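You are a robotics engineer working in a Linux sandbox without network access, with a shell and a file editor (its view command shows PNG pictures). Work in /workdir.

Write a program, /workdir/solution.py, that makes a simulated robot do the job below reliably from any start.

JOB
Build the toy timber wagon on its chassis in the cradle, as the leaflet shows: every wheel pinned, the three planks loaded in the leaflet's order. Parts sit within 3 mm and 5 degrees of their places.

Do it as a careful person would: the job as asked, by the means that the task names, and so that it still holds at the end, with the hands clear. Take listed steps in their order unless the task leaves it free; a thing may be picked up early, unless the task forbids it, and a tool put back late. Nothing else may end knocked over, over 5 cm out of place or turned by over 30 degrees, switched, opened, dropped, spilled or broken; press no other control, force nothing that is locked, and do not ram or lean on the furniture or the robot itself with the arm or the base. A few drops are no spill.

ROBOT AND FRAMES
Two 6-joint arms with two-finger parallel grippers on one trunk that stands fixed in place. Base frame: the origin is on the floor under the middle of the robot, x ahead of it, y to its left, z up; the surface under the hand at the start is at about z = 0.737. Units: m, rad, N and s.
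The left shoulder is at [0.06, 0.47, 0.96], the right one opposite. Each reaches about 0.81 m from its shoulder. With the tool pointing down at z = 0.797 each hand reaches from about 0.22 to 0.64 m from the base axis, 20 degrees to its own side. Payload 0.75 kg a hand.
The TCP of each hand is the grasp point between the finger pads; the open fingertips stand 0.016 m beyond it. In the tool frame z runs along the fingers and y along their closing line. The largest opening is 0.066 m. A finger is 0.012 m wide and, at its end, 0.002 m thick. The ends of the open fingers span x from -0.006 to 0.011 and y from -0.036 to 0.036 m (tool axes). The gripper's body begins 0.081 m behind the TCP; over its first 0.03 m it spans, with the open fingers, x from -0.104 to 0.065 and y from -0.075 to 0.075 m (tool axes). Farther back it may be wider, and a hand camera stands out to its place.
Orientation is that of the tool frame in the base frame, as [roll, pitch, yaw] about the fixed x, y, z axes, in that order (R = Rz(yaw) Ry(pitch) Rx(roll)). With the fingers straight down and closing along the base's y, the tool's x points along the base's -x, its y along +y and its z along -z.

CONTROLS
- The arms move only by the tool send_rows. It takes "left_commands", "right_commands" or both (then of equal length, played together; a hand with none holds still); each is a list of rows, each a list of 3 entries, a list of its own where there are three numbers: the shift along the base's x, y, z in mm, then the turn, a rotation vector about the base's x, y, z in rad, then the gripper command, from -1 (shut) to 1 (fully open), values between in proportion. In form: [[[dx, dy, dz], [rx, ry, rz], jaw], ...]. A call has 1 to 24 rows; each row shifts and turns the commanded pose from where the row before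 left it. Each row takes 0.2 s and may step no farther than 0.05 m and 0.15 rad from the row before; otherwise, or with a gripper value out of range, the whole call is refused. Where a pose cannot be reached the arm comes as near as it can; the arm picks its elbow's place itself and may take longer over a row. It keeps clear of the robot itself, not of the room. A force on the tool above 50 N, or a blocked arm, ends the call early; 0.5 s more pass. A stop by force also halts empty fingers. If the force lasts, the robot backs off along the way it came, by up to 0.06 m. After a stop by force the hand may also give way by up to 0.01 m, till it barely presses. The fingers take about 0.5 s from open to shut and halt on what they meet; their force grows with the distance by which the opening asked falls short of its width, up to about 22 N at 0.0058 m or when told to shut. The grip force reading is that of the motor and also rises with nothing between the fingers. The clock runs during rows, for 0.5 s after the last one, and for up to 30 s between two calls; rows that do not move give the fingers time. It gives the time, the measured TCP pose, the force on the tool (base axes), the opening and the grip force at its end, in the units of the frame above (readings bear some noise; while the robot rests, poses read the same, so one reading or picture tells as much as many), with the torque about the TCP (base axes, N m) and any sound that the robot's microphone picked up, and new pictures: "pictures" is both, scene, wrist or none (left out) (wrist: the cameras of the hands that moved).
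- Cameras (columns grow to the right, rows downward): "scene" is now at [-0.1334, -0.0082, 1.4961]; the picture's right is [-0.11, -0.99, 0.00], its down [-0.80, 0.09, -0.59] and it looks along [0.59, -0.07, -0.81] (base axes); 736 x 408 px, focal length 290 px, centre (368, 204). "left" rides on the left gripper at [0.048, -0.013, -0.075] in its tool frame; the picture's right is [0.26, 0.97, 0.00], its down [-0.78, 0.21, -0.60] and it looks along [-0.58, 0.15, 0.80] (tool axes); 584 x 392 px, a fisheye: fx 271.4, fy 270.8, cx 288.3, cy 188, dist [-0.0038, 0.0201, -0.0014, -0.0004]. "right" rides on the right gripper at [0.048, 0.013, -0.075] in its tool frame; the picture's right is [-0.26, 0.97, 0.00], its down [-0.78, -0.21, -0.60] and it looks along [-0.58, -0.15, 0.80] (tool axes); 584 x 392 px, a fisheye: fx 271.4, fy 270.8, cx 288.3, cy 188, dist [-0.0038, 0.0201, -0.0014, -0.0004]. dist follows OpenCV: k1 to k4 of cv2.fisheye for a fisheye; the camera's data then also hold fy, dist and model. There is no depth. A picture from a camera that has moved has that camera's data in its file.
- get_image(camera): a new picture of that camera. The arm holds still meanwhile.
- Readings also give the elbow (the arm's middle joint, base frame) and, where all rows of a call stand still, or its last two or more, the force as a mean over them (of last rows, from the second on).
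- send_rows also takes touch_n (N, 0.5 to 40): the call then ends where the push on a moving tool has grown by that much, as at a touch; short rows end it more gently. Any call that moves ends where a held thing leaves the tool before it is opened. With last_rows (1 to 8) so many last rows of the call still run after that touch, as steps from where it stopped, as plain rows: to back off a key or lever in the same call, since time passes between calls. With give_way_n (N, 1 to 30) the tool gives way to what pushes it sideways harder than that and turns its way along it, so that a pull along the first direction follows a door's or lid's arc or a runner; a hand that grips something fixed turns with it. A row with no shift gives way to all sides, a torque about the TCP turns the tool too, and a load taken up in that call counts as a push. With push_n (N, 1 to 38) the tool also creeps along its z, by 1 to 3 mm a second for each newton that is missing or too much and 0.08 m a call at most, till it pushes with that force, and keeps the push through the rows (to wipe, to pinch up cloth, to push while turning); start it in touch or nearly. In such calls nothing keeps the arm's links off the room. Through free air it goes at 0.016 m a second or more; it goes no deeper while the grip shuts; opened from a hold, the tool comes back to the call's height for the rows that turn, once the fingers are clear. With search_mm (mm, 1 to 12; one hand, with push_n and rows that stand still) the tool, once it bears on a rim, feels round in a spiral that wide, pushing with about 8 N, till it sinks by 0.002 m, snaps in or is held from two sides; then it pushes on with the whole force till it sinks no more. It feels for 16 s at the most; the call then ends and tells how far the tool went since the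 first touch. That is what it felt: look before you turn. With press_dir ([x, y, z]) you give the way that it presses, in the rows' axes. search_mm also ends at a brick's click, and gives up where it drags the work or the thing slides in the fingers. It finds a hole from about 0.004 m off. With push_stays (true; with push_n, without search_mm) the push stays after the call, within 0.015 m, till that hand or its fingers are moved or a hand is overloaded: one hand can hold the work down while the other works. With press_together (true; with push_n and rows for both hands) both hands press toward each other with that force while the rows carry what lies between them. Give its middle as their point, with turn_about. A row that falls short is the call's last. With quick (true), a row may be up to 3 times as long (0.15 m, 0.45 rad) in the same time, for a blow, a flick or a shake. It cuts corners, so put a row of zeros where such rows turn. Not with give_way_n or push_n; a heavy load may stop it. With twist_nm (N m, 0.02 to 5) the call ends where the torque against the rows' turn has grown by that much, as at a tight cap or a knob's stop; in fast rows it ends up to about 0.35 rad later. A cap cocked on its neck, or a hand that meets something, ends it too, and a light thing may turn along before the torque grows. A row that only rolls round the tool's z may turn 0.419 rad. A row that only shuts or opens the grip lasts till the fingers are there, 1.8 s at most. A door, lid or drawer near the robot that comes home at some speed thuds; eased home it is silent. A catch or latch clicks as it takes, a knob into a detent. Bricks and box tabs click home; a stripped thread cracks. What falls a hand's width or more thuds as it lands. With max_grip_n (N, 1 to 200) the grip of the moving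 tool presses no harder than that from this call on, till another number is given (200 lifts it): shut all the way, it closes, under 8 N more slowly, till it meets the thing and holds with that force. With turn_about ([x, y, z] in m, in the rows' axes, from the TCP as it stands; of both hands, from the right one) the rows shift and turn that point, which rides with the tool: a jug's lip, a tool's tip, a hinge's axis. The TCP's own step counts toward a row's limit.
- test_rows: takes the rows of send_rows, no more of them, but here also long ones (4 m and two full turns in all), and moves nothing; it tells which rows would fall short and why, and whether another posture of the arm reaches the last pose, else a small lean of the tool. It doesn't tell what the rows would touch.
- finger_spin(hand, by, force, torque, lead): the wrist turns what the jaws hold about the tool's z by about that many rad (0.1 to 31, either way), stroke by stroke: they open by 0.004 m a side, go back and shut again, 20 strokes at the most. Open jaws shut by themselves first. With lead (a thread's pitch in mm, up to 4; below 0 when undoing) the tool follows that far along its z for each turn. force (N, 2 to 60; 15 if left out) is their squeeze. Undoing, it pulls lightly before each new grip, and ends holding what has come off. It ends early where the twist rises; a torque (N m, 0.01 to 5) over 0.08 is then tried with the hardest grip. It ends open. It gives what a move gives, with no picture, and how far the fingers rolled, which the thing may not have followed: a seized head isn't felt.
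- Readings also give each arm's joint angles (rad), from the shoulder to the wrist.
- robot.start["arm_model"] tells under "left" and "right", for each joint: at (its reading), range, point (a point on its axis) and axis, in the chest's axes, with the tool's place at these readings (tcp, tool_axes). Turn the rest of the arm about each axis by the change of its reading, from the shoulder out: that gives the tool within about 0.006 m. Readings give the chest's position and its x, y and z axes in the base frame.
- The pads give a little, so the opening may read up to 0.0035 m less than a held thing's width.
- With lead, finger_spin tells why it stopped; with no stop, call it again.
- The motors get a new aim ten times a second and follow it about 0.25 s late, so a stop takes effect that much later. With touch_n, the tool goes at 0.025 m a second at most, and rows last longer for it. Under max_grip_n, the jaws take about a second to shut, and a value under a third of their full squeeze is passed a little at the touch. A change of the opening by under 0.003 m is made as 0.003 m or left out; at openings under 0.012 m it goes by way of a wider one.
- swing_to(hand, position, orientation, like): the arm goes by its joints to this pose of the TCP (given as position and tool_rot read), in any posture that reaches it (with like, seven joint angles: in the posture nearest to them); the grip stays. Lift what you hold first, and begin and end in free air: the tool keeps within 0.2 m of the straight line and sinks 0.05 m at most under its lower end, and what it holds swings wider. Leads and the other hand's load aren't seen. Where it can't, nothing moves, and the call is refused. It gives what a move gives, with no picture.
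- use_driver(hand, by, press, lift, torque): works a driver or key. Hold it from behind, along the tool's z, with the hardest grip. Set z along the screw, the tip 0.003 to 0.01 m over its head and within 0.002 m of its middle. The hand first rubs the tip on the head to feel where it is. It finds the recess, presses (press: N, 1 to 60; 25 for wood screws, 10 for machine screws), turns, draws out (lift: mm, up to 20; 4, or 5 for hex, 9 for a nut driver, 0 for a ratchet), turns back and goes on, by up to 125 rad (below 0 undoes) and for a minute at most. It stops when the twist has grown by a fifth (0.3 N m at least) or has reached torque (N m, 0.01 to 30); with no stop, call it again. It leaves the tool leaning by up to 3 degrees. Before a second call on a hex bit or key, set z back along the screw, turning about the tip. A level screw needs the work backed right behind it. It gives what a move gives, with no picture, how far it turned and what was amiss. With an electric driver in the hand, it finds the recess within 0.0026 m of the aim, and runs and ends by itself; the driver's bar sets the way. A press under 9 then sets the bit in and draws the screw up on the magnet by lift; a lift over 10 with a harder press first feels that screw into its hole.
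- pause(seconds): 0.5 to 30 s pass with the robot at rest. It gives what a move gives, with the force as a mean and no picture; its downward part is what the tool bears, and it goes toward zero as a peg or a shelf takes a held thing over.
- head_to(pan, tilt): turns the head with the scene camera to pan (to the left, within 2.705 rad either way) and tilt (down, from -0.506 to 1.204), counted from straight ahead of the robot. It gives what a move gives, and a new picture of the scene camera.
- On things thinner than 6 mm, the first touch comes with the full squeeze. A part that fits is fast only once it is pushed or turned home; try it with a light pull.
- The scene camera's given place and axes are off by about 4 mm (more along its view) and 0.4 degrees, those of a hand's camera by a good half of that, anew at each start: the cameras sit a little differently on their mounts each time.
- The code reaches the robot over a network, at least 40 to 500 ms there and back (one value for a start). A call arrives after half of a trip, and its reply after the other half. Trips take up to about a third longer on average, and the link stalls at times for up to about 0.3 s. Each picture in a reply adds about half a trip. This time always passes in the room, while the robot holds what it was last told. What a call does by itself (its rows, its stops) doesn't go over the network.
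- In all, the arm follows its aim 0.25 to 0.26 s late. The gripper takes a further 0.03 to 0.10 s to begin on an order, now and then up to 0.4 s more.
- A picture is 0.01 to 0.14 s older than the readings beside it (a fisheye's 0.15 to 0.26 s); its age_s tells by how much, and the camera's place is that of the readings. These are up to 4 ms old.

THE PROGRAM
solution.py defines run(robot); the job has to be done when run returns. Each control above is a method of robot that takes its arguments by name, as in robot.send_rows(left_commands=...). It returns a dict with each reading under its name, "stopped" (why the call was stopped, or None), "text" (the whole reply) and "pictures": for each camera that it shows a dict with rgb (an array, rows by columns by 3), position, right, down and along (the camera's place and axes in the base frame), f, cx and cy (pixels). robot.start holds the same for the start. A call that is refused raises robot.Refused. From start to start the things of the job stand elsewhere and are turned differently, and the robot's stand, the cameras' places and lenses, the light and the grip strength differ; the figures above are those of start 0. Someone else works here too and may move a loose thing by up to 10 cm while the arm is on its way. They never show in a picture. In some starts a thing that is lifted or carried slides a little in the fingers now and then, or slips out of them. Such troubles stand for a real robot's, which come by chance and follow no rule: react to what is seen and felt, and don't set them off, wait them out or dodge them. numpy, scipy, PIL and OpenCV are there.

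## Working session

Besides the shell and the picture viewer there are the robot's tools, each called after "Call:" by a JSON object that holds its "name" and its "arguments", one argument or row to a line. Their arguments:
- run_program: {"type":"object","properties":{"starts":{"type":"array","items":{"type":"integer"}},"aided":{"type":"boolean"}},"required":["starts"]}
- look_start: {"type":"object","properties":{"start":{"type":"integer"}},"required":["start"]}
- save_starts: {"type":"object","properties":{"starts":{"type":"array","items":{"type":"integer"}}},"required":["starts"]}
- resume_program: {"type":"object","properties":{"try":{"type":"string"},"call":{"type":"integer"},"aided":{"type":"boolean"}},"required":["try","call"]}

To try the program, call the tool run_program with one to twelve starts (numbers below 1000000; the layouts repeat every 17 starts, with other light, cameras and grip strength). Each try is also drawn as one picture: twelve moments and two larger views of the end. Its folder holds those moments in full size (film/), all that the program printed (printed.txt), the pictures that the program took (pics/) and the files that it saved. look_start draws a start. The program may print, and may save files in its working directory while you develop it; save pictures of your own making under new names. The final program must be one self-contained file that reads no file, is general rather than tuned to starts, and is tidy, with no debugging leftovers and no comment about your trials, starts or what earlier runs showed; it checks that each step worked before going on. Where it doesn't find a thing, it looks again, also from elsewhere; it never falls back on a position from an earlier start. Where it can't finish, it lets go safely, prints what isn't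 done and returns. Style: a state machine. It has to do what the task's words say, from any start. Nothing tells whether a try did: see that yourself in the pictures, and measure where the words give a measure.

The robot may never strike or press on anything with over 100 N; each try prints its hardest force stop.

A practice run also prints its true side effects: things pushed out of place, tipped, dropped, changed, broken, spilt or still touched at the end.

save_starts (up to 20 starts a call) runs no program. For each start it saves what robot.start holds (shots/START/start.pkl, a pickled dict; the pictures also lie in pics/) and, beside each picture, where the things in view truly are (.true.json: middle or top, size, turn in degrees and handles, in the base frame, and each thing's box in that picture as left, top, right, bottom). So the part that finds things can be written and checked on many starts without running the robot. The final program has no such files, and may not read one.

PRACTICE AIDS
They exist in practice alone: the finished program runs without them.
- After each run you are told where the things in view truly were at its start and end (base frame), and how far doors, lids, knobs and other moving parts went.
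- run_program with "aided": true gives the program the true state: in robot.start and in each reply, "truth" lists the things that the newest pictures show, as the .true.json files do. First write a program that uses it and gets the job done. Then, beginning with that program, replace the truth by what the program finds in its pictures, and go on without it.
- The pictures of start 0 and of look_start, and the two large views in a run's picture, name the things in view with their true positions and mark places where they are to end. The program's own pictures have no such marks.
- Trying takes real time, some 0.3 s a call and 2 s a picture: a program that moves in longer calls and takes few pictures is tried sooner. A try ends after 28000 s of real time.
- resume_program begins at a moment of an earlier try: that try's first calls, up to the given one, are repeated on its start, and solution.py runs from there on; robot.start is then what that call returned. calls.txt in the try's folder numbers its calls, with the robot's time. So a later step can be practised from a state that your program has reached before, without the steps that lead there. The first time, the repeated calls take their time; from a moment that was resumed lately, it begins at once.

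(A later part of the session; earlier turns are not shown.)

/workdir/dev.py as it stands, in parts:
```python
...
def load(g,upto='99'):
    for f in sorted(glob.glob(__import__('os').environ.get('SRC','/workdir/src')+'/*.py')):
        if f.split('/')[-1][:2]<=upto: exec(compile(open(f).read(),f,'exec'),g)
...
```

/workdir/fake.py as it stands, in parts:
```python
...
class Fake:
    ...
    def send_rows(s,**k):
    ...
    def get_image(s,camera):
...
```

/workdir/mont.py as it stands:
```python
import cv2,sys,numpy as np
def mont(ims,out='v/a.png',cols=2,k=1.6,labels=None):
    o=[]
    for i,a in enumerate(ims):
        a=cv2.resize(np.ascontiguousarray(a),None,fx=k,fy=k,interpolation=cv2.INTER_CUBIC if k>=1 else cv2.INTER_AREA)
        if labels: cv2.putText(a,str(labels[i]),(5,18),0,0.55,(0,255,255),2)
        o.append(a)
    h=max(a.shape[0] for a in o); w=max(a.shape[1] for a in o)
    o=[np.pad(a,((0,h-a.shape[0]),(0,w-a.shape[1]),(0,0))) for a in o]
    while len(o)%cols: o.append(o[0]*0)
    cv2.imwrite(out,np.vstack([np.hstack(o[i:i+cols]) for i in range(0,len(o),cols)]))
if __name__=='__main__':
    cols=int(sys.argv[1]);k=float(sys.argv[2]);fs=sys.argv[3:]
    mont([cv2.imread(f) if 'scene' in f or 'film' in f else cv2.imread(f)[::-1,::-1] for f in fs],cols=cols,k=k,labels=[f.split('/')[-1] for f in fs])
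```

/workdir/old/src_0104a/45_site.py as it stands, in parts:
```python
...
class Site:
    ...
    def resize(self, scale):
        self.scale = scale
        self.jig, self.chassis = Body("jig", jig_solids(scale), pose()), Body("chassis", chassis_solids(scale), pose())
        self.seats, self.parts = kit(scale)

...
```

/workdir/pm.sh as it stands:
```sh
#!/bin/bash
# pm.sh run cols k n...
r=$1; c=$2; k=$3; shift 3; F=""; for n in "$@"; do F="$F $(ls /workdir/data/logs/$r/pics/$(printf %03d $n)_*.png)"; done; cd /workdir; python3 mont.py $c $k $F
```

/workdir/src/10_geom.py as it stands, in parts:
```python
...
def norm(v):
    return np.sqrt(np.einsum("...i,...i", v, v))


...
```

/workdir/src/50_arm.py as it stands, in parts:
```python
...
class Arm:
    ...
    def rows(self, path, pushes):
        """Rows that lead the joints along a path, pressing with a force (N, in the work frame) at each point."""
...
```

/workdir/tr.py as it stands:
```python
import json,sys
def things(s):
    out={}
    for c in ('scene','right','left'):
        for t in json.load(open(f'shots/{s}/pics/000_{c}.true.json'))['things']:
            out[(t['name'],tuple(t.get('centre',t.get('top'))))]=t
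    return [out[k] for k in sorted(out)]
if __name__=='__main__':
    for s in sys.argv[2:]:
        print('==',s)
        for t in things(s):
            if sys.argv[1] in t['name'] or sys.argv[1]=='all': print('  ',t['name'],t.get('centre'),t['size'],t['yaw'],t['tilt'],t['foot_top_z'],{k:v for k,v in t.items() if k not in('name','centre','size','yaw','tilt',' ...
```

```bash
cd /workdir && ls data/logs/019_start111 | head -20; ls data/logs/019_start111/pics | grep png | head -60 | tr '\n' ' '; echo; head -30 data/logs/019_start111/printed.txt; head -70 data/logs/019_start111/calls.txt | cut -c1-140
```

```text
calls.txt
film
film.png
pics
printed.txt
solution.py
000_left.png 000_right.png 000_scene.png 003_scene.png 006_right.png 008_right.png 012_right.png 016_right.png 019_right.png 021_right.png 025_left.png 028_left.png 031_left.png 034_left.png 037_left.png 040_left.png 046_left.png 054_right.png 060_left.png 063_left.png 068_right.png 071_right.png 074_right.png 078_right.png 081_right.png 084_right.png 087_right.png 091_right.png 098_left.png 1003_right.png 1006_right.png 1008_right.png 1013_left.png 1015_left.png 1017_left.png 1019_left.png 1021_left.png 1026_right.png 1028_right.png 1030_right.png 1032_right.png 1034_right.png 1040_left.png 1042_left.png 1046_right.png 104_right.png 1050_left.png 1055_right.png 1057_right.png 1059_right.png 1064_left.png 1066_left.png 1068_left.png 1073_right.png 1078_left.png 1084_right.png 1086_right.png 1088_right.png 1092_left.png 1094_left.png 
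Setback: the rear left wheel is not home
Setback: the large wheel is not where it was
Setback: the fingers did not close on the small wheel
Setback: the small wheel is not where it was
Setback: the front right wheel is not home
Setback: the small wheel is not where it was
Setback: the small wheel is not where it was
Setback: the small wheel is not where it was
Setback: the small wheel is not where it was
Setback: the small wheel is not where it was
Setback: the small wheel is not where it was
Setback: the fingers did not close on the small wheel
Setback: no hold on the jig is within reach
Setback: no hold on the jig is within reach
Setback: no hold on the jig is within reach
Setback: no hold on the jig is within reach
Setback: no hold on the jig is within reach
Not done: front right wheel, front left wheel, rear right wheel, rear left wheel, rear right linchpin, front right linchpin, rear left linchpin, front left linchpin, rear bolster, front bolster, rear left stake, rear right stake, front left stake, front right stake, dark plank, pale plank, reddish plank
1 1.4 s swing_to
2 3.3 s swing_to
3 3.4 s get_image
4 10.7 s send_rows
5 10.8 s get_image
6 14.7 s send_rows
7 14.7 s get_image
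8 18.4 s send_rows
9 21.4 s send_rows
10 21.5 s get_image
11 25.2 s send_rows
12 28.1 s send_rows
13 28.2 s get_image
14 32.9 s send_rows
15 33.0 s get_image
16 37.6 s send_rows
17 37.7 s get_image
18 43.0 s send_rows
19 47.6 s send_rows
20 47.6 s get_image
21 51.8 s send_rows
22 51.9 s get_image
23 57.8 s send_rows
24 57.8 s get_image
25 63.8 s send_rows
26 63.9 s get_image
27 69.7 s send_rows
28 69.8 s get_image
29 75.8 s send_rows
30 75.9 s get_image
31 96.9 s send_rows
32 100.7 s send_rows
33 102.0 s send_rows
34 102.1 s get_image
35 106.5 s send_rows
36 110.3 s send_rows
37 111.2 s send_rows
38 114.6 s send_rows
39 118.0 s send_rows
40 118.1 s get_image
41 123.4 s send_rows
42 126.8 s send_rows
43 130.2 s send_rows
44 133.4 s send_rows
45 133.4 s get_image
46 136.9 s send_rows
47 136.9 s get_image
48 153.5 s send_rows
49 156.9 s send_rows
50 160.1 s send_rows
51 160.2 s get_image
52 163.4 s send_rows
53 163.4 s get_image
54 169.3 s send_rows
55 170.4 s send_rows
56 170.5 s get_image
57 174.2 s send_rows
58 175.2 s send_rows
59 175.3 s get_image
60 179.9 s send_rows
61 180.9 s send_rows
62 181.0 s get_image
63 184.3 s send_rows
64 184.4 s get_image
65 189.9 s send_rows
66 190.8 s send_rows
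67 190.9 s get_image
68 193.7 s send_rows
69 194.6 s send_rows
70 194.7 s get_image
```

```bash
cd /workdir && cat t13.py; cat dev.py; cat lay.py; python3 lay.py | head -60
```

```text
from sv import *
import sys
import os
V='-v' in sys.argv; XW=float(os.environ.get('XW',999))
def build(n):
    B,s,_=world(n); rep=pickle.load(open(f'shots/{n}/start.pkl','rb'))
    class R: start=rep
    b=Builder(R); site=b.site; site.set_up(level(B[:3,3],heading(B)),s)
    for t in things(n):
        p=apply(inv(B),np.array(t['centre'])*1000); yaw=t['yaw']-heading(B)/DEG
        if 'bols' in t['name']: P=pose((*p[:2],10*s))@turn(Z,yaw)
        elif 'linch' in t['name']: P=pose((*p[:2],5.45*s+(BENCH*s if p[2]<0 else 0)) if t['tilt']==90 else p)@turn(Z,yaw-90)@turn(Y,t['tilt'])@pose((0,0,10*s))
        else: continue
        next(q for q in site.parts if q.pose is None and q.name in t['name']).pose=P
    for p in site.lost(): p.pose=pose((100,-400,5))@turn(Y,90)
    return b
if __name__=='__main__':
  for n in map(int,[a for a in sys.argv[1:] if a!='-v']):
    b=build(n); site=b.site; out=[]; t0=time.time()
    for k in range(40):
        try:
            st=b.choose()
            if st.__name__=='draw_near': site.frame=working_place(site); site.frame[0,3]=min(site.frame[0,3],max(XW,site.first_frame[0,3]-150)); b.drawn=True; continue
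            if st.__name__=='plan': st=b.plan()
            if st.__name__ not in('pick','review'): out.append(st.__name__); break
        except (Setback,ValueError) as e:
            seat=site.empty()[0]; p=site.loose(seat.kind)[0]; out.append('NOWAY %s %s'%(seat.name,p.pose[:3,3].round())); p.pose=site.home(seat); p.seat=seat; seat.part=p; continue
        h=b.hold; part=b.planner.part
        h2=b.planner.at_seat(h.arm,h.grip,b.seat) if b.seat else b.planner.to_put_down(h.arm,h.grip.closed)
        bl=blindness(h.arm,(h2.place@h.grip.pose)[None],h.grip.width,b.planner.marks)[0] if b.seat else 0
        if V: print('%-14s'%part.name,part.pose[:2,3].round(),'->',b.seat.name if b.seat else (h2.place[:3,3].round(),h2.place[:3,2].round(1)),h.arm.side,'%.2f %.2f blind %.2f'%(h.cost,h2.cost,bl),'g',(part.kind.grips+[h.grip]).index(h.grip),'play %d %d'%(h.opening-h.grip.width,h2.opening-h.grip.width),(h.place@h.grip.pose)[:3,2].round(1),(h2.place@h.grip.pose)[:3,2].round(1))
        out.append('%s%s%d%s%.0f%s'%(part.name.split()[-1][0],h.arm.side[0].upper(),(part.kind.grips+[h.grip]).index(h.grip),':' if b.seat else '~',h.cost,'b' if bl>1 else ''))
        part.pose=h2.place
        if b.seat: part.seat=b.seat; b.seat.part=part
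    print(n,*out,'%.0fs'%(time.time()-t0),flush=True)
import glob, pickle, json, time, sys
def load(g,upto='99'):
    for f in sorted(glob.glob(__import__('os').environ.get('SRC','/workdir/src')+'/*.py')):
        if f.split('/')[-1][:2]<=upto: exec(compile(open(f).read(),f,'exec'),g)
load(globals())
from mont import mont
np.set_printoptions(precision=2,suppress=True,linewidth=200)
def overlay(view,bodies,others=(),k=2,spacing=3,crop=None,flip=True):
    im=cv2.resize(view.rgb[...,::-1].astype(np.uint8),None,fx=k,fy=k,interpolation=cv2.INTER_CUBIC)
    if bodies:
      e=Edges(view,bodies,others,spacing)
      if len(e.points):
        uv=view.pixels(e.points); off,w=e.match(uv,2.5)
        for p,o,ww in zip(uv,off,w):
            c=(0,255,0) if ww>0.1 and abs(o)<1.2 else (255,0,255)
            cv2.circle(im,tuple(int(round(x*16)) for x in (p+0.5)*k-0.5),14,c,-1,cv2.LINE_AA,4)
    if crop is not None:
        (u,v),r=crop; u=int(np.clip(u,r,view.rgb.shape[1]-r)); v=int(np.clip(v,r,view.rgb.shape[0]-r))
        im=im[int((v-r)*k):int((v+r)*k),int((u-r)*k):int((u+r)*k)]
    return im[::-1,::-1] if view.dist is not None and flip else im
from tr import things
import numpy as np
np.set_printoptions(precision=3,suppress=True,linewidth=200)
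def frame(s):
    T=things(s)
    st=np.array([t['centre'] for t in T if 'stake' in t['name']])
    lw=np.array(sorted([t['centre'] for t in T if 'large' in t['name']],key=lambda p:p[1]))
    sw=np.array(sorted([t['centre'] for t in T if 'small' in t['name']],key=lambda p:p[1]))
    y=(lw[1]-lw[0]+sw[1]-sw[0])/2; w=np.linalg.norm(y); y/=w
    x=np.array([y[1],-y[0],0]); o=lw.mean(0)
    o[2]=[t['foot_top_z'][0] for t in T if 'large' in t['name']][0]
    return T,o,np.array([x,y,[0,0,1]]).T,w
if __name__=='__main__':
  for s in list(range(20))+[34,35]:
    try: T,o,R,w=frame(s)
    except Exception as e: print(s,e); continue
    yaw=np.degrees(np.arctan2(R[1,0],R[0,0])); k=w/0.39
    f=lambda n:' '.join('(%d,%d|%d%s)'%(*((np.array(t['centre'])-o)@R*1000/k)[:2],(t['yaw']-yaw+180)%360-180,'' if t['tilt']==(90 if n=='linch' else 0) else ' T%d'%t['tilt']) for t in T if n in t['name'])
    print(s,o,'yaw %.1f k %.3f'%(yaw,k),'P',f('linch'),'B',f('bolster'))
  for s in (0,3,8):
    T,o,R,w=frame(s);k=w/0.39
    for t in T:
        if 'linch' not in t['name'] and 'bol' not in t['name']: print(t['name'],(np.array(t['centre'])-o)@R*1000/k,np.array(t['size'])*1000/k)
0 [ 0.56  -0.088  0.748] yaw -6.3 k 0.987 P (-162,-61|167) (-32,-245|86 T7) (104,-198|102) (149,-142|82 T121) B (-139,37|108) (-144,130|-14)
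1 [ 0.542 -0.001  0.761] yaw -10.9 k 1.013 P (-125,-343|37) (-69,-355|84) (-8,-443|63) (-32,-225|77) B (-135,38|-109) (78,-143|73)
2 [0.437 0.164 0.747] yaw 14.8 k 1.003 P (-166,6|-141) (-137,-337|159) (16,-112|-32) (-48,-371|12) B (-129,127|-163) (-4,123|-3)
3 [ 0.555 -0.015  0.758] yaw 1.1 k 1.048 P (-54,-153|35) (33,-218|102) (51,-361|-90) (91,-291|-107) B (-172,189|91) (-167,-223|97)
4 [ 0.454 -0.093  0.743] yaw -13.7 k 1.039 P (-98,-385|-157) (-104,-353|-116) (43,-255|163) (62,-159|-156) B (-164,19|97) (-133,57|-90)
5 [0.526 0.064 0.758] yaw -0.1 k 1.015 P (-186,-50|-131 T0) (-150,-375|124) (-99,-366|-47) (67,-174|-159) B (-160,-295|56) (-25,139|161)
6 [0.489 0.043 0.753] yaw 5.8 k 1.014 P (-173,-71|44) (-113,-351|-67) (-57,-125|-64) (113,-143|144) B (-115,-106|0) (-63,130|30)
7 [0.534 0.093 0.759] yaw 5.0 k 1.023 P (-154,-393|-60) (-136,-339|-97) (133,-213|-39) B (-135,126|-104) (-153,-191|-95)
8 [ 0.552 -0.059  0.753] yaw -10.1 k 0.977 P (-163,-311|95) (-182,-33|160 T0) (-129,-287|-80) (-64,-160|108) B (-158,-221|86) (-38,-119|12)
9 [0.507 0.071 0.75 ] yaw 14.7 k 1.015 P (-175,-133|-2) (-128,-67|177) (115,-171|30) (99,-239|167) B (-143,120|119) (-72,-132|154)
10 [ 0.542 -0.066  0.744] yaw 3.0 k 1.017 P (-161,-283|-102) (67,-202|2) (84,-387|61) (116,-133|-139) B (-158,-150|-83) (-113,121|-10)
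11 [ 0.52  -0.037  0.752] yaw 5.9 k 1.018 P (-95,-394|72) (-55,-373|-74) (44,-298|179) (92,-237|-140) B (-171,-197|-98) (137,-191|106)
12 [0.504 0.049 0.75 ] yaw -2.4 k 0.993 P (-165,-250|97) (-133,-155|-2) (-6,-393|58) (89,-365|-42) B (-152,83|-53) (-65,143|-171)
13 [0.516 0.096 0.758] yaw 5.2 k 1.043 P (-163,3|110) (-135,-363|-124) (9,-284|-83) (36,-107|75) B (-169,82|105) (-150,-93|152)
14 [ 0.48  -0.044  0.745] yaw -3.3 k 1.026 P (4,-231|-15) (19,-358|-6) (69,-131|9) B (-154,-8|-146) (-37,-122|-7)
15 [ 0.614 -0.05   0.753] yaw -1.2 k 1.037 P (-150,-202|-40) (-145,-166|-74) (-128,-3|128) (120,-232|125) B (-146,87|112) (-137,-132|-171)
16 [0.441 0.112 0.747] yaw 13.9 k 1.009 P (-51,-225|71) (100,-151|155) (90,-299|-136) B (-133,120|-90) (119,-216|-126)
17 [ 0.56  -0.088  0.748] yaw -6.3 k 0.988 P (-162,-62|167) (-33,-245|87 T7) (104,-198|102) B (-139,37|108) (-144,130|-14)
18 [ 0.542 -0.001  0.761] yaw -10.9 k 1.013 P (-125,-343|37) (-69,-355|84) (-6,-498|109) (-32,-227|77) B (-135,38|-109) (78,-143|73)
19 [0.437 0.164 0.747] yaw 14.8 k 1.003 P (-166,6|-141) (-137,-337|159) (16,-112|-32) (-48,-371|12) B (-129,127|-163) (-4,123|-3)
34 [ 0.56  -0.088  0.748] yaw -6.3 k 0.987 P (-164,-61|167) (-33,-245|87 T7) (104,-197|102) B (-139,37|108) (-144,130|-14)
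35 [ 0.542 -0.001  0.761] yaw -10.9 k 1.013 P (-125,-343|37) (-69,-355|84) (-10,-448|-88) (-32,-227|77) B (-135,38|-109) (78,-143|73)
dark toy plank [-47.505 276.133  14.187] [ 41.548 181.394  11.147]
large wheel [  -0.28  -194.776   36.481] [71.949 71.949 26.348]
large wheel [  0.28  194.776  36.481] [71.949 71.949 26.348]
pale toy plank [-47.617 350.552  14.187] [ 41.548 181.394  11.147]
small wheel [ -95.066 -195.112   28.374] [56.749 56.749 26.348]
small wheel [-95.626 195.336  28.374] [56.749 56.749 26.348]
wagon stake [-110.397 -323.247   39.521] [ 9.12   9.12  60.802]
wagon stake [ -67.537 -323.582   39.521] [ 9.12   9.12  60.802]
wagon stake [ -24.676 -323.918   39.521] [ 9.12   9.12  60.802]
wagon stake [  18.185 -324.254   39.521] [ 9.12   9.12  60.802]
dark toy plank [-47.097 276.357  13.363] [ 41.999 181.361  11.454]
large wheel [  0.005 195.239  36.272] [71.59  71.59  26.727]
large wheel [  -0.005 -195.239   36.272] [71.59  71.59  26.727]
pale toy plank [-47.548 350.833  13.363] [ 41.999 181.361  11.454]
small wheel [-95.467 195.199  28.636] [56.317 56.317 26.727]
small wheel [ -95.458 -194.324   28.636] [56.317 56.317 26.727]
wagon stake [-109.433 -322.936   39.136] [ 9.545  9.545 61.09 ]
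wagon stake [ -66.488 -323.777   39.136] [ 9.545  9.545 61.09 ]
wagon stake [ -24.478 -323.645   39.136] [ 9.545  9.545 61.09 ]
wagon stake [  18.487 -323.532   39.136] [ 9.545  9.545 61.09 ]
dark toy plank [-47.39  276.036  13.312] [ 41.985 180.228  11.264]
large wheel [  -0.252 -195.045   35.841] [71.682 71.682 26.625]
large wheel [  0.252 195.045  35.841] [71.682 71.682 26.625]
pale toy plank [-48.165 350.779  13.312] [ 41.985 180.228  11.264]
small wheel [ -95.046 -194.175   27.649] [56.321 56.321 26.625]
small wheel [-95.55  195.736  27.649] [56.321 56.321 26.625]
wagon stake [-109.531 -323.623   38.913] [ 9.216  9.216 60.417]
wagon stake [ -66.939 -323.351   38.913] [ 9.216  9.216 60.417]
wagon stake [ -24.348 -323.078   38.913] [ 9.216  9.216 60.417]
wagon stake [  19.252 -322.626   38.913] [ 9.216  9.216 60.417]
```

```bash
cd /workdir && python3 - <<'E'
import cv2, numpy as np
d='data/logs/019_start111/pics/'
ims=[cv2.imread(d+f) for f in ('000_scene.png','003_scene.png')]
ims=[cv2.resize(i[130:330,180:560],None,fx=3,fy=3,interpolation=cv2.INTER_CUBIC) for i in ims]
cv2.imwrite('v/a.png',np.vstack(ims))
E
./pm.sh 019_start111 3 1 6 8 12 16 19 21 && mv v/a.png v/b.png; python3 - <<'E'
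import cv2, numpy as np
d='/workdir/data/logs/019_start111/pics/'
ims=[cv2.imread(d+f) for f in ('000_scene.png','003_scene.png')]
ims=[cv2.resize(i[110:270,150:530],None,fx=3,fy=3,interpolation=cv2.INTER_CUBIC) for i in ims]
cv2.imwrite('/workdir/v/a.png',np.vstack(ims))
E
```

```text
(no output)
```

View /workdir/v/b.png

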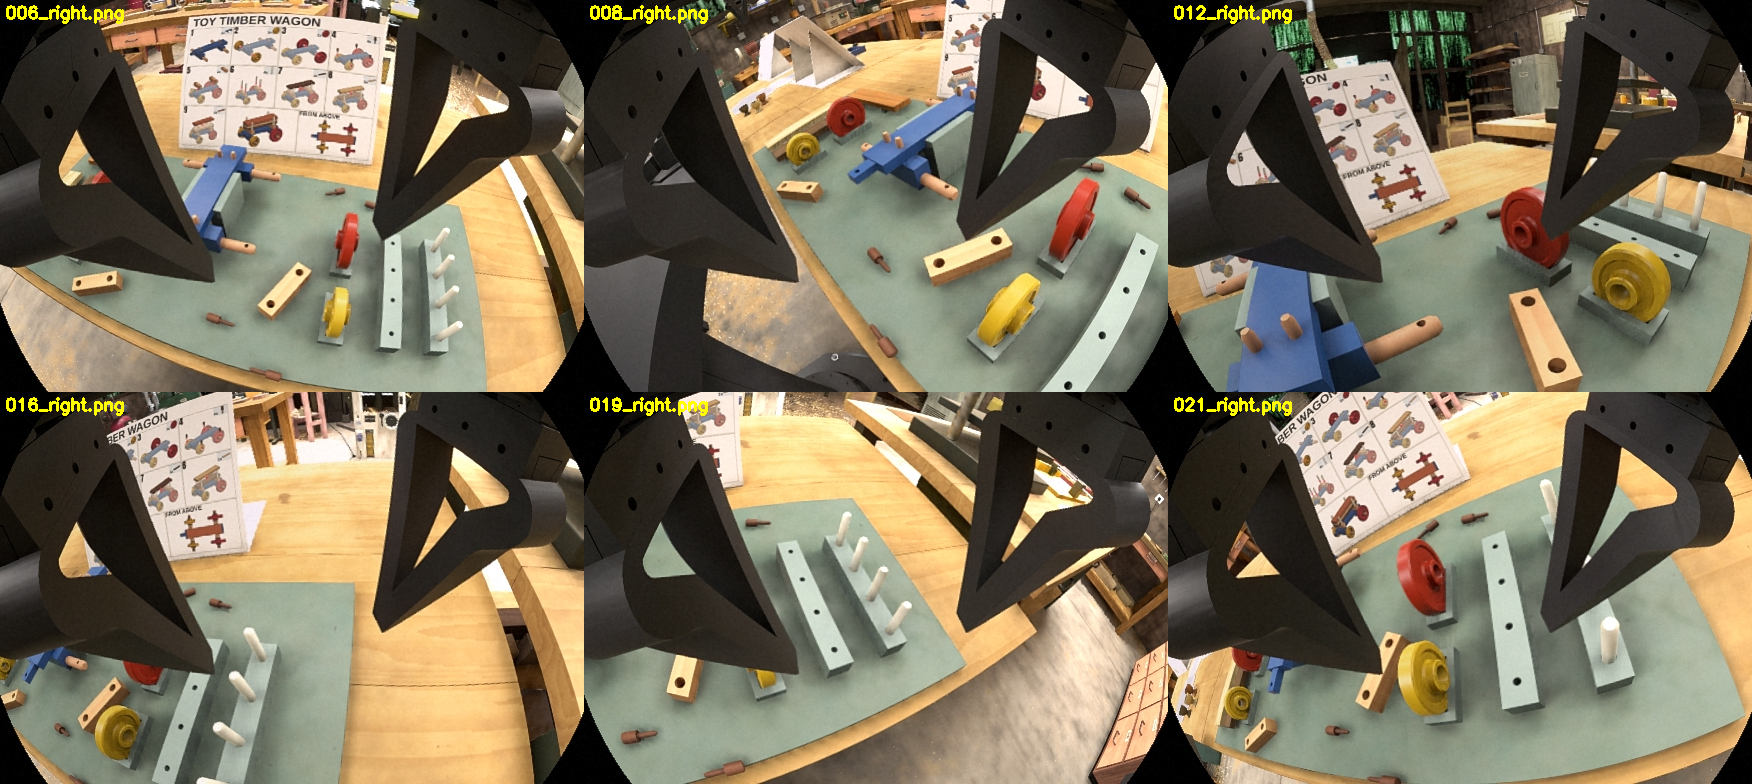

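```bash
cd /workdir && ./pm.sh 019_start111 4 0.8 25 28 46 54 60 63 68 71 74 78 81 84 87 91 98 104
```

```text
(no output)
```

View /workdir/v/a.png

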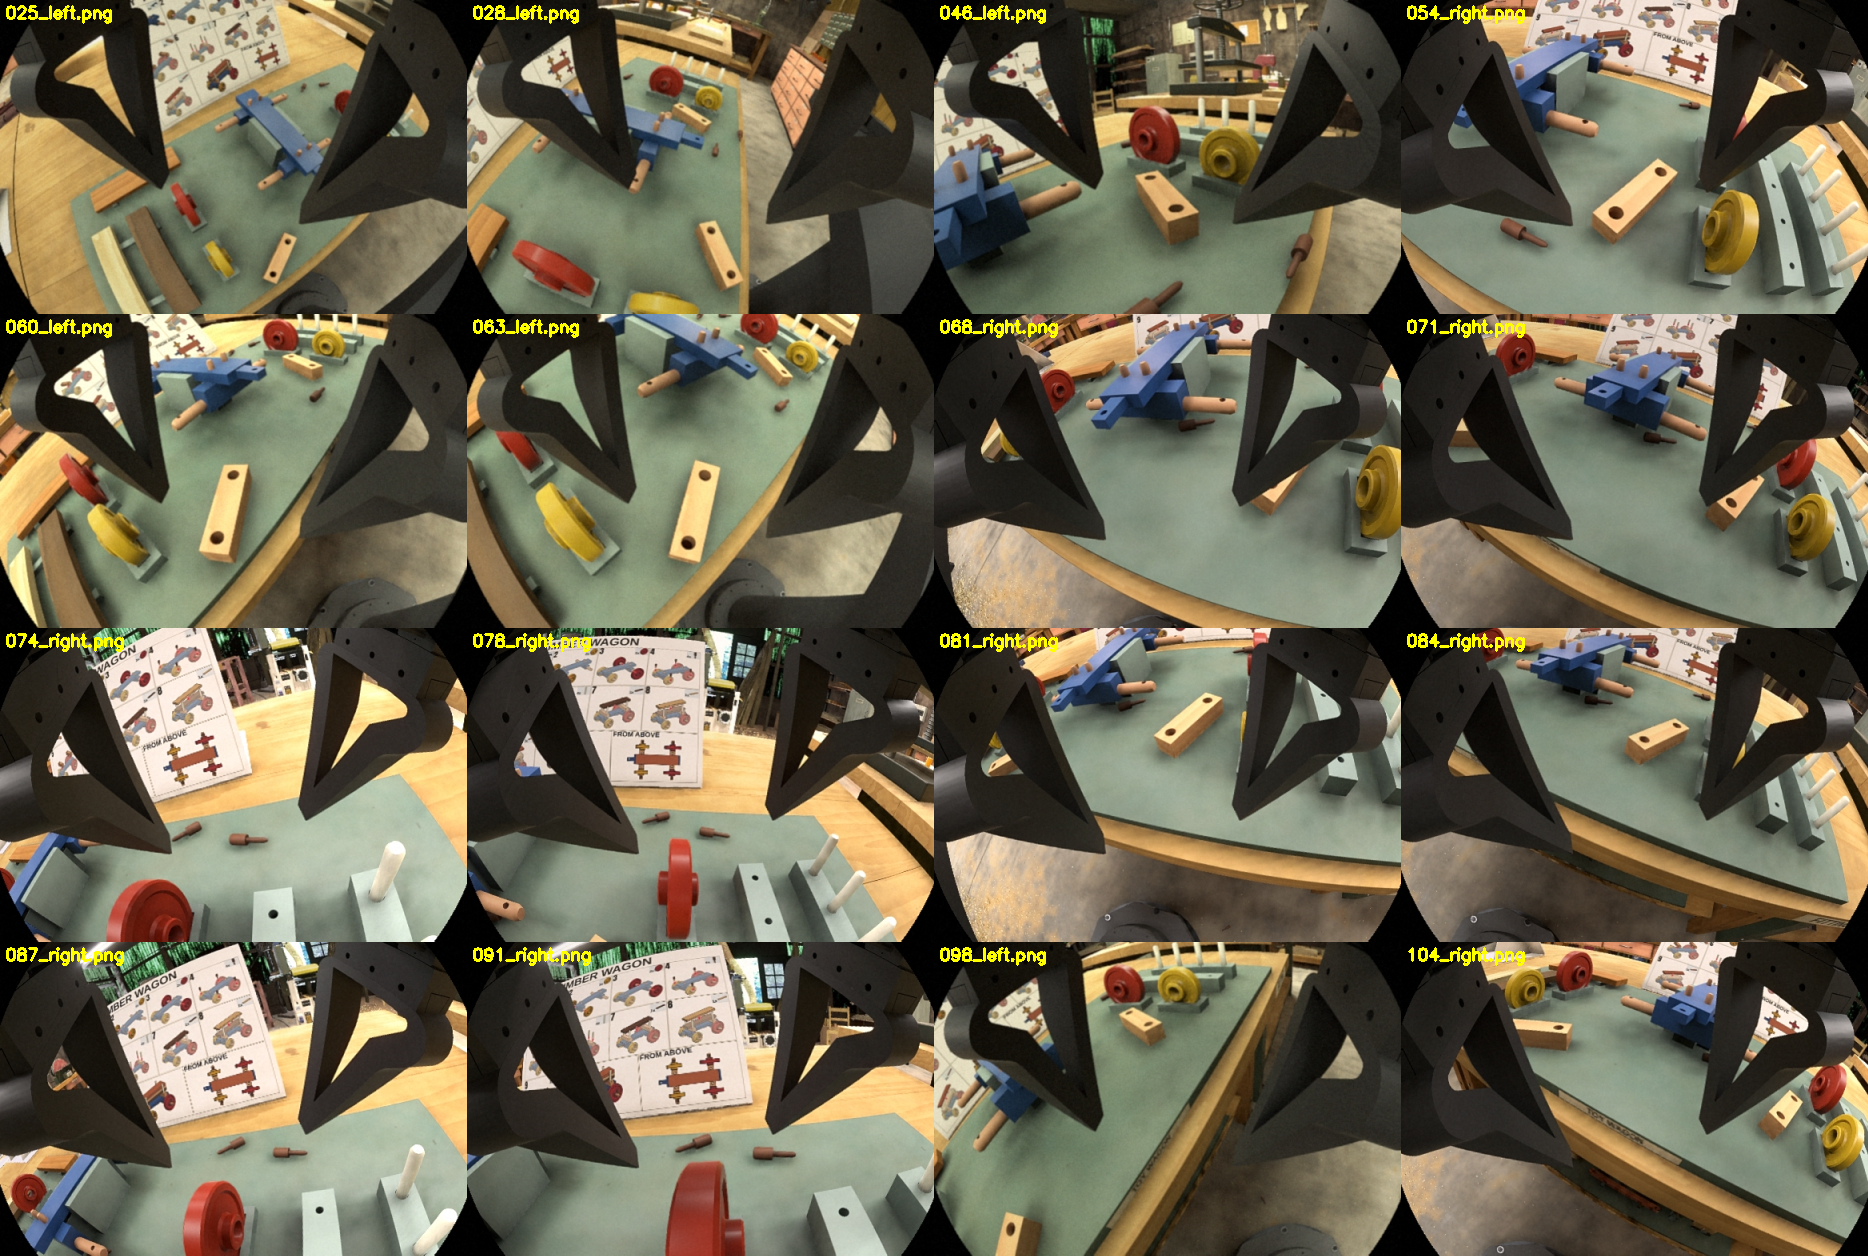

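```bash
cd /workdir && cat > solution.py <<'E'
import numpy as np
def run(robot):
    def pins(r): return [np.array(t['centre'])*1000 for t in r.get('truth') or [] if 'linch' in t['name'] and 'centre' in t]
    for side in ('left','right'):
        robot.send_rows(**{side+'_commands':[[[-5,20 if side=='left' else -15,5],[0,0,0],1]]*16})
    first=pins(robot.get_image(camera='scene')); rows=[]
    for i in range(8):
        robot.pause(seconds=25)
        now=pins(robot.get_image(camera='scene'))
        rows.append([min([np.linalg.norm(p-q) for q in now]+[999]) for p in first])
    for p,r in zip(first,np.array(rows).T): print(p.round(),r.round(0))
E
```

```text
(no output)
```

Call:
{"name": "run_program", "arguments": {
  "starts": [111,9,26],
  "aided": true
}}

```text
start 111: the program ran to its end; ended at 212 s after 19 calls; force stops 0; side effects: none; picture: runs/020_start111/film.png
truly, at the start (base frame, m): small wheel middle [0.363, 0.237, 0.779], turned 15.0 degrees; linchpin middle [0.397, -0.029, 0.755], turned -168.0 degrees; small wheel middle [0.463, -0.146, 0.779], turned 15.0 degrees; large wheel middle [0.456, 0.261, 0.787], turned -120.0 degrees; linchpin middle [0.369, -0.106, 0.755], turned 12.0 degrees; large wheel middle [0.557, -0.121, 0.787], turned -120.0 degrees; wagon bolster middle [0.334, 0.152, 0.76], turned 134.0 degrees; wagon bolster middle [0.469, -0.078, 0.76], turned 169.0 degrees; wagon stake middle [0.482, -0.276, 0.79], turned -75.0 degrees; wagon stake middle [0.524, -0.265, 0.79], turned -75.0 degrees; wagon stake middle [0.566, -0.254, 0.79], turned -75.0 degrees; wagon stake middle [0.608, -0.243, 0.79], turned -75.0 degrees; dark toy plank middle [0.389, 0.328, 0.764], turned -75.0 degrees; pale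 toy plank middle [0.37, 0.401, 0.764], turned -75.0 degrees; reddish toy plank middle [0.54, 0.348, 0.764], turned 15.0 degrees; wagon chassis middle [0.52, 0.074, 0.797], turned -75.0 degrees
truly, at the end (base frame, m): small wheel middle [0.363, 0.237, 0.779], turned 15.0 degrees; linchpin middle [0.397, -0.029, 0.755], turned -168.0 degrees; small wheel middle [0.463, -0.146, 0.779], turned 15.0 degrees; large wheel middle [0.456, 0.261, 0.787], turned -120.0 degrees; linchpin middle [0.369, -0.106, 0.755], turned 12.0 degrees; large wheel middle [0.557, -0.121, 0.787], turned -120.0 degrees; wagon bolster middle [0.334, 0.152, 0.76], turned 134.0 degrees; wagon bolster middle [0.469, -0.078, 0.76], turned 169.0 degrees; wagon stake middle [0.482, -0.276, 0.79], turned -75.0 degrees; wagon stake middle [0.524, -0.265, 0.79], turned -75.0 degrees; wagon stake middle [0.566, -0.254, 0.79], turned -75.0 degrees; wagon stake middle [0.608, -0.243, 0.79], turned -75.0 degrees; dark toy plank middle [0.389, 0.328, 0.764], turned -75.0 degrees; pale toy plank middle [0.37, 0.401, 0.764], turned -75.0 degrees; reddish toy plank middle [0.54, 0.348, 0.764], turned 15.0 degrees
[397. -29. 755.] [0. 0. 0. 0. 0. 0. 0. 0.]
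[ 369. -106.  755.] [0. 0. 0. 0. 0. 0. 0. 0.]

start 9: the program ran to its end; ended at 213 s after 19 calls; force stops 0; side effects: none; picture: runs/020_start9/film.png
truly, at the start (base frame, m): small wheel middle [0.363, 0.237, 0.779], turned 15.0 degrees; linchpin middle [0.398, -0.029, 0.755], turned -168.0 degrees; small wheel middle [0.463, -0.146, 0.779], turned 15.0 degrees; linchpin middle [0.666, -0.139, 0.755], turned -178.0 degrees; large wheel middle [0.456, 0.262, 0.787], turned -120.0 degrees; linchpin middle [0.369, -0.106, 0.755], turned 12.0 degrees; large wheel middle [0.557, -0.121, 0.787], turned -120.0 degrees; linchpin middle [0.664, -0.068, 0.755], turned 45.0 degrees; wagon bolster middle [0.334, 0.152, 0.76], turned 134.0 degrees; wagon bolster middle [0.469, -0.078, 0.76], turned 169.0 degrees; wagon stake middle [0.483, -0.275, 0.79], turned -75.0 degrees; wagon stake middle [0.525, -0.264, 0.79], turned -75.0 degrees; wagon stake middle [0.567, -0.253, 0.79], turned -75.0 degrees; wagon stake middle [0.609, -0.242, 0.79], turned -75.0 degrees; dark toy plank middle [0.388, 0.329, 0.764], turned -75.0 degrees; pale toy plank middle [0.369, 0.401, 0.764], turned -75.0 degrees
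truly, at the end (base frame, m): small wheel middle [0.363, 0.237, 0.779], turned 15.0 degrees; linchpin middle [0.398, -0.029, 0.755], turned -168.0 degrees; small wheel middle [0.463, -0.146, 0.779], turned 15.0 degrees; large wheel middle [0.456, 0.262, 0.787], turned -120.0 degrees; linchpin middle [0.369, -0.106, 0.755], turned 12.0 degrees; large wheel middle [0.557, -0.121, 0.787], turned -120.0 degrees; wagon bolster middle [0.334, 0.152, 0.76], turned 134.0 degrees; wagon bolster middle [0.469, -0.078, 0.76], turned 169.0 degrees; wagon stake middle [0.483, -0.275, 0.79], turned -75.0 degrees; wagon stake middle [0.525, -0.264, 0.79], turned -75.0 degrees; wagon stake middle [0.567, -0.253, 0.79], turned -75.0 degrees; wagon stake middle [0.609, -0.242, 0.79], turned -75.0 degrees; dark toy plank middle [0.388, 0.329, 0.764], turned -75.0 degrees; pale toy plank middle [0.369, 0.401, 0.764], turned -75.0 degrees; reddish toy plank middle [0.54, 0.348, 0.764], turned 15.0 degrees
[398. -29. 755.] [0. 0. 0. 0. 0. 0. 0. 0.]
[ 666. -139.  755.] [0. 0. 0. 0. 0. 0. 0. 0.]
[ 369. -106.  755.] [0. 0. 0. 0. 0. 0. 0. 0.]
[664. -68. 755.] [0. 0. 0. 0. 0. 0. 0. 0.]

start 26: the program ran to its end; ended at 218 s after 19 calls; force stops 0; side effects: none; picture: runs/020_start26/film.png
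truly, at the start (base frame, m): small wheel middle [0.363, 0.237, 0.779], turned 15.0 degrees; linchpin middle [0.397, -0.029, 0.755], turned -168.0 degrees; small wheel middle [0.463, -0.146, 0.779], turned 15.0 degrees; large wheel middle [0.456, 0.261, 0.787], turned -120.0 degrees; linchpin middle [0.369, -0.106, 0.755], turned 12.0 degrees; large wheel middle [0.557, -0.121, 0.787], turned -120.0 degrees; wagon bolster middle [0.334, 0.152, 0.76], turned 134.0 degrees; wagon bolster middle [0.469, -0.078, 0.76], turned 169.0 degrees; wagon stake middle [0.482, -0.276, 0.79], turned -75.0 degrees; wagon stake middle [0.524, -0.265, 0.79], turned -75.0 degrees; dark toy plank middle [0.389, 0.328, 0.764], turned -75.0 degrees; pale toy plank middle [0.37, 0.401, 0.764], turned -75.0 degrees; reddish toy plank middle [0.54, 0.348, 0.764], turned 15.0 degrees; wagon chassis middle [0.52, 0.074, 0.797], turned -75.0 degrees; wagon jig board middle [0.492, 0.066, 0.774], turned -75.0 degrees; plywood panel middle [0.714, -0.785, 0.81], turned -73.0 degrees
truly, at the end (base frame, m): small wheel middle [0.363, 0.237, 0.779], turned 15.0 degrees; linchpin middle [0.397, -0.029, 0.755], turned -168.0 degrees; small wheel middle [0.463, -0.146, 0.779], turned 15.0 degrees; large wheel middle [0.456, 0.261, 0.787], turned -120.0 degrees; linchpin middle [0.369, -0.106, 0.755], turned 12.0 degrees; large wheel middle [0.557, -0.121, 0.787], turned -120.0 degrees; wagon bolster middle [0.334, 0.152, 0.76], turned 134.0 degrees; wagon bolster middle [0.469, -0.078, 0.76], turned 169.0 degrees; wagon stake middle [0.482, -0.276, 0.79], turned -75.0 degrees; wagon stake middle [0.524, -0.265, 0.79], turned -75.0 degrees; dark toy plank middle [0.389, 0.328, 0.764], turned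 -75.0 degrees; pale toy plank middle [0.37, 0.401, 0.764], turned -75.0 degrees; reddish toy plank middle [0.54, 0.348, 0.764], turned 15.0 degrees
[397. -29. 755.] [0. 0. 0. 0. 0. 0. 0. 0.]
[ 369. -106.  755.] [0. 0. 0. 0. 0. 0. 0. 0.]
```

```bash
cd /workdir && cat > solution.py <<'E'
import numpy as np
def run(robot):
    print([l for l in robot.start['text'].split('\n') if not l.startswith(('left','right','chest','head'))], robot.start['right_position'], robot.start['left_position'])
    for cam in ('scene','left','right'):
        r=robot.get_image(camera=cam)
        print(cam,[t['centre'] for t in r.get('truth') or [] if 'linch' in t['name'] and 'centre' in t])
E
python3 - <<'E'
import json
for n in ('046_left','054_right','060_left','063_left','068_right'):
    j=json.load(open(f'/workdir/data/logs/019_start111/pics/{n}.json')); print(n,j['position'],j['along'])
E
```

```text
046_left [0.338, -0.0133, 0.8482] [0.7839, -0.5324, -0.3197]
054_right [0.3703, -0.1006, 0.8929] [0.6651, 0.1978, -0.7202]
060_left [0.239, 0.1651, 0.8999] [0.6471, -0.2538, -0.7189]
063_left [0.305, 0.203, 0.9153] [0.3101, -0.4161, -0.8548]
068_right [0.3615, -0.095, 0.8923] [0.3311, 0.5707, -0.7515]
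```

Call:
{"name": "resume_program", "arguments": {
  "try": "019_start111",
  "call": 40,
  "aided": true
}}

```text
start 111: the program ran to its end; ended at 118 s after 3 calls; force stops 0; side effects: none; picture: runs/021_start111/film.png
truly, at the start (base frame, m): small wheel middle [0.363, 0.237, 0.779], turned 15.0 degrees; linchpin middle [0.397, -0.029, 0.755], turned -168.0 degrees; small wheel middle [0.463, -0.146, 0.779], turned 15.0 degrees; large wheel middle [0.456, 0.261, 0.787], turned -120.0 degrees; linchpin middle [0.369, -0.106, 0.755], turned 12.0 degrees; large wheel middle [0.557, -0.121, 0.787], turned -120.0 degrees; wagon bolster middle [0.334, 0.152, 0.76], turned 134.0 degrees; wagon bolster middle [0.469, -0.078, 0.76], turned 169.0 degrees; wagon stake middle [0.482, -0.276, 0.79], turned -75.0 degrees; wagon stake middle [0.524, -0.265, 0.79], turned -75.0 degrees; wagon stake middle [0.566, -0.254, 0.79], turned -75.0 degrees; wagon stake middle [0.608, -0.243, 0.79], turned -75.0 degrees; dark toy plank middle [0.389, 0.328, 0.764], turned -75.0 degrees; pale toy plank middle [0.37, 0.401, 0.764], turned -75.0 degrees; reddish toy plank middle [0.54, 0.348, 0.764], turned 15.0 degrees; wagon chassis middle [0.52, 0.074, 0.797], turned -75.0 degrees
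truly, at the end (base frame, m): small wheel middle [0.363, 0.237, 0.779], turned 15.0 degrees; linchpin middle [0.397, -0.029, 0.755], turned -168.0 degrees; small wheel middle [0.463, -0.146, 0.779], turned 15.0 degrees; linchpin middle [0.666, -0.139, 0.755], turned -178.0 degrees; large wheel middle [0.456, 0.261, 0.787], turned -120.0 degrees; linchpin middle [0.369, -0.106, 0.755], turned 12.0 degrees; large wheel middle [0.557, -0.121, 0.787], turned -120.0 degrees; linchpin middle [0.664, -0.069, 0.755], turned 45.0 degrees; wagon bolster middle [0.334, 0.152, 0.76], turned 134.0 degrees; wagon bolster middle [0.469, -0.078, 0.76], turned 169.0 degrees; wagon stake middle [0.482, -0.276, 0.79], turned -75.0 degrees; wagon stake middle [0.524, -0.265, 0.79], turned -75.0 degrees; wagon stake middle [0.566, -0.254, 0.79], turned -75.0 degrees; wagon stake middle [0.608, -0.243, 0.79], turned -75.0 degrees; dark toy plank middle [0.389, 0.328, 0.764], turned -75.0 degrees; pale toy plank middle [0.37, 0.401, 0.764], turned -75.0 degrees
['taken'] [0.4273, -0.0852, 0.826] [0.3601, 0.5138, 1.0591]
scene [[0.397, -0.029, 0.755], [0.369, -0.106, 0.755], [0.664, -0.069, 0.755]]
left [[0.397, -0.029, 0.755], [0.666, -0.139, 0.755], [0.369, -0.106, 0.755], [0.664, -0.069, 0.755]]
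right [[0.397, -0.029, 0.755], [0.666, -0.139, 0.755], [0.369, -0.106, 0.755], [0.664, -0.069, 0.755]]
```

Call:
{"name": "resume_program", "arguments": {
  "try": "019_start111",
  "call": 47,
  "aided": true
}}

```text
start 111: the program ran to its end; ended at 137 s after 3 calls; force stops 0; side effects: none; picture: runs/022_start111/film.png
truly, at the start (base frame, m): small wheel middle [0.363, 0.237, 0.779], turned 15.0 degrees; linchpin middle [0.397, -0.029, 0.755], turned -168.0 degrees; small wheel middle [0.463, -0.146, 0.779], turned 15.0 degrees; large wheel middle [0.456, 0.261, 0.787], turned -120.0 degrees; linchpin middle [0.369, -0.106, 0.755], turned 12.0 degrees; large wheel middle [0.557, -0.121, 0.787], turned -120.0 degrees; wagon bolster middle [0.334, 0.152, 0.76], turned 134.0 degrees; wagon bolster middle [0.469, -0.078, 0.76], turned 169.0 degrees; wagon stake middle [0.482, -0.276, 0.79], turned -75.0 degrees; wagon stake middle [0.524, -0.265, 0.79], turned -75.0 degrees; wagon stake middle [0.566, -0.254, 0.79], turned -75.0 degrees; wagon stake middle [0.608, -0.243, 0.79], turned -75.0 degrees; dark toy plank middle [0.389, 0.328, 0.764], turned -75.0 degrees; pale toy plank middle [0.37, 0.401, 0.764], turned -75.0 degrees; reddish toy plank middle [0.54, 0.348, 0.764], turned 15.0 degrees; wagon chassis middle [0.52, 0.074, 0.797], turned -75.0 degrees
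truly, at the end (base frame, m): small wheel middle [0.363, 0.237, 0.779], turned 15.0 degrees; linchpin middle [0.397, -0.029, 0.755], turned -168.0 degrees; small wheel middle [0.463, -0.146, 0.779], turned 15.0 degrees; linchpin middle [0.666, -0.139, 0.755], turned -178.0 degrees; large wheel middle [0.456, 0.261, 0.787], turned -120.0 degrees; linchpin middle [0.369, -0.106, 0.755], turned 12.0 degrees; large wheel middle [0.557, -0.121, 0.787], turned -120.0 degrees; linchpin middle [0.664, -0.069, 0.755], turned 45.0 degrees; wagon bolster middle [0.334, 0.152, 0.76], turned 134.0 degrees; wagon bolster middle [0.469, -0.078, 0.76], turned 169.0 degrees; wagon stake middle [0.482, -0.276, 0.79], turned -75.0 degrees; wagon stake middle [0.524, -0.265, 0.79], turned -75.0 degrees; wagon stake middle [0.566, -0.254, 0.79], turned -75.0 degrees; wagon stake middle [0.608, -0.243, 0.79], turned -75.0 degrees; dark toy plank middle [0.389, 0.328, 0.764], turned -75.0 degrees; pale toy plank middle [0.37, 0.401, 0.764], turned -75.0 degrees
['taken'] [0.3581, -0.5161, 1.0558] [0.3279, 0.1681, 0.8351]
scene [[0.397, -0.029, 0.755], [0.666, -0.139, 0.755], [0.369, -0.106, 0.755], [0.664, -0.069, 0.755]]
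left [[0.397, -0.029, 0.755], [0.666, -0.139, 0.755], [0.369, -0.106, 0.755], [0.664, -0.069, 0.755]]
right [[0.397, -0.029, 0.755], [0.666, -0.139, 0.755], [0.369, -0.106, 0.755], [0.664, -0.069, 0.755]]
```

Call:
{"name": "resume_program", "arguments": {
  "try": "019_start111",
  "call": 53,
  "aided": true
}}

```text
start 111: the program ran to its end; ended at 164 s after 3 calls; force stops 0; side effects: wagon pin2 on the floor; picture: runs/023_start111/film.png
truly, at the start (base frame, m): small wheel middle [0.363, 0.237, 0.779], turned 15.0 degrees; linchpin middle [0.397, -0.029, 0.755], turned -168.0 degrees; small wheel middle [0.463, -0.146, 0.779], turned 15.0 degrees; large wheel middle [0.456, 0.261, 0.787], turned -120.0 degrees; linchpin middle [0.369, -0.106, 0.755], turned 12.0 degrees; large wheel middle [0.557, -0.121, 0.787], turned -120.0 degrees; wagon bolster middle [0.334, 0.152, 0.76], turned 134.0 degrees; wagon bolster middle [0.469, -0.078, 0.76], turned 169.0 degrees; wagon stake middle [0.482, -0.276, 0.79], turned -75.0 degrees; wagon stake middle [0.524, -0.265, 0.79], turned -75.0 degrees; wagon stake middle [0.566, -0.254, 0.79], turned -75.0 degrees; wagon stake middle [0.608, -0.243, 0.79], turned -75.0 degrees; dark toy plank middle [0.389, 0.328, 0.764], turned -75.0 degrees; pale toy plank middle [0.37, 0.401, 0.764], turned -75.0 degrees; reddish toy plank middle [0.54, 0.348, 0.764], turned 15.0 degrees; wagon chassis middle [0.52, 0.074, 0.797], turned -75.0 degrees
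truly, at the end (base frame, m): small wheel middle [0.363, 0.237, 0.779], turned 15.0 degrees; linchpin middle [0.485, 0.017, 0.756], turned -141.0 degrees; small wheel middle [0.463, -0.146, 0.779], turned 15.0 degrees; linchpin middle [0.663, -0.139, 0.756], turned -178.0 degrees; large wheel middle [0.456, 0.261, 0.787], turned -129.0 degrees; linchpin middle [0.283, -0.216, 0.004], turned 61.0 degrees; large wheel middle [0.557, -0.121, 0.787], turned -129.0 degrees; linchpin middle [0.667, -0.066, 0.756], turned 45.0 degrees; wagon bolster middle [0.334, 0.152, 0.76], turned 134.0 degrees; wagon bolster middle [0.469, -0.078, 0.76], turned 169.0 degrees; wagon stake middle [0.482, -0.276, 0.79], turned -75.0 degrees; wagon stake middle [0.524, -0.265, 0.79], turned -75.0 degrees; wagon stake middle [0.566, -0.254, 0.79], turned -75.0 degrees; wagon stake middle [0.608, -0.243, 0.79], turned -75.0 degrees; dark toy plank middle [0.389, 0.328, 0.764], turned -75.0 degrees; pale toy plank middle [0.37, 0.401, 0.764], turned -75.0 degrees
['taken'] [0.3604, -0.0304, 0.8125] [0.3584, 0.5142, 1.0593]
scene [[0.485, 0.017, 0.756], [0.663, -0.139, 0.756], [0.283, -0.216, 0.004], [0.667, -0.066, 0.756]]
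left [[0.485, 0.017, 0.756], [0.663, -0.139, 0.756], [0.283, -0.216, 0.004], [0.667, -0.066, 0.756]]
right [[0.485, 0.017, 0.756], [0.663, -0.139, 0.756], [0.283, -0.216, 0.004], [0.667, -0.066, 0.756]]
```

Call:
{"name": "resume_program", "arguments": {
  "try": "019_start111",
  "call": 49,
  "aided": true
}}

```text
start 111: the program ran to its end; ended at 157 s after 3 calls; force stops 0; side effects: none; picture: runs/024_start111/film.png
truly, at the start (base frame, m): small wheel middle [0.363, 0.237, 0.779], turned 15.0 degrees; linchpin middle [0.397, -0.029, 0.755], turned -168.0 degrees; small wheel middle [0.463, -0.146, 0.779], turned 15.0 degrees; large wheel middle [0.456, 0.261, 0.787], turned -120.0 degrees; linchpin middle [0.369, -0.106, 0.755], turned 12.0 degrees; large wheel middle [0.557, -0.121, 0.787], turned -120.0 degrees; wagon bolster middle [0.334, 0.152, 0.76], turned 134.0 degrees; wagon bolster middle [0.469, -0.078, 0.76], turned 169.0 degrees; wagon stake middle [0.482, -0.276, 0.79], turned -75.0 degrees; wagon stake middle [0.524, -0.265, 0.79], turned -75.0 degrees; wagon stake middle [0.566, -0.254, 0.79], turned -75.0 degrees; wagon stake middle [0.608, -0.243, 0.79], turned -75.0 degrees; dark toy plank middle [0.389, 0.328, 0.764], turned -75.0 degrees; pale toy plank middle [0.37, 0.401, 0.764], turned -75.0 degrees; reddish toy plank middle [0.54, 0.348, 0.764], turned 15.0 degrees; wagon chassis middle [0.52, 0.074, 0.797], turned -75.0 degrees
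truly, at the end (base frame, m): small wheel middle [0.363, 0.237, 0.779], turned 15.0 degrees; linchpin middle [0.397, -0.029, 0.755], turned -168.0 degrees; small wheel middle [0.463, -0.146, 0.779], turned 15.0 degrees; linchpin middle [0.666, -0.139, 0.755], turned -178.0 degrees; large wheel middle [0.456, 0.261, 0.787], turned -120.0 degrees; linchpin middle [0.369, -0.106, 0.755], turned 12.0 degrees; large wheel middle [0.557, -0.121, 0.787], turned -120.0 degrees; linchpin middle [0.664, -0.069, 0.755], turned 45.0 degrees; wagon bolster middle [0.334, 0.152, 0.76], turned 134.0 degrees; wagon bolster middle [0.469, -0.078, 0.76], turned 169.0 degrees; wagon stake middle [0.482, -0.276, 0.79], turned -75.0 degrees; wagon stake middle [0.524, -0.265, 0.79], turned -75.0 degrees; wagon stake middle [0.566, -0.254, 0.79], turned -75.0 degrees; wagon stake middle [0.608, -0.243, 0.79], turned -75.0 degrees; dark toy plank middle [0.389, 0.328, 0.764], turned -75.0 degrees; pale toy plank middle [0.37, 0.401, 0.764], turned -75.0 degrees
['clock: 156.9'] [0.4633, -0.2798, 0.9605] [0.3583, 0.5141, 1.0592]
scene [[0.397, -0.029, 0.755], [0.666, -0.139, 0.755], [0.369, -0.106, 0.755], [0.664, -0.069, 0.755]]
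left [[0.397, -0.029, 0.755], [0.666, -0.139, 0.755], [0.369, -0.106, 0.755], [0.664, -0.069, 0.755]]
right [[0.397, -0.029, 0.755], [0.666, -0.139, 0.755], [0.369, -0.106, 0.755], [0.664, -0.069, 0.755]]
```

```bash
cd /workdir && cat > solution.py <<'E'
import numpy as np
def run(robot):
    print(robot.start['text'])
    for i in range(4):
        r=robot.get_image(camera='right')
        print([t['centre'] for t in r.get('truth') or [] if 'linch' in t['name'] and 'centre' in t])
        robot.pause(seconds=0.5)
E
```

```text
(no output)
```

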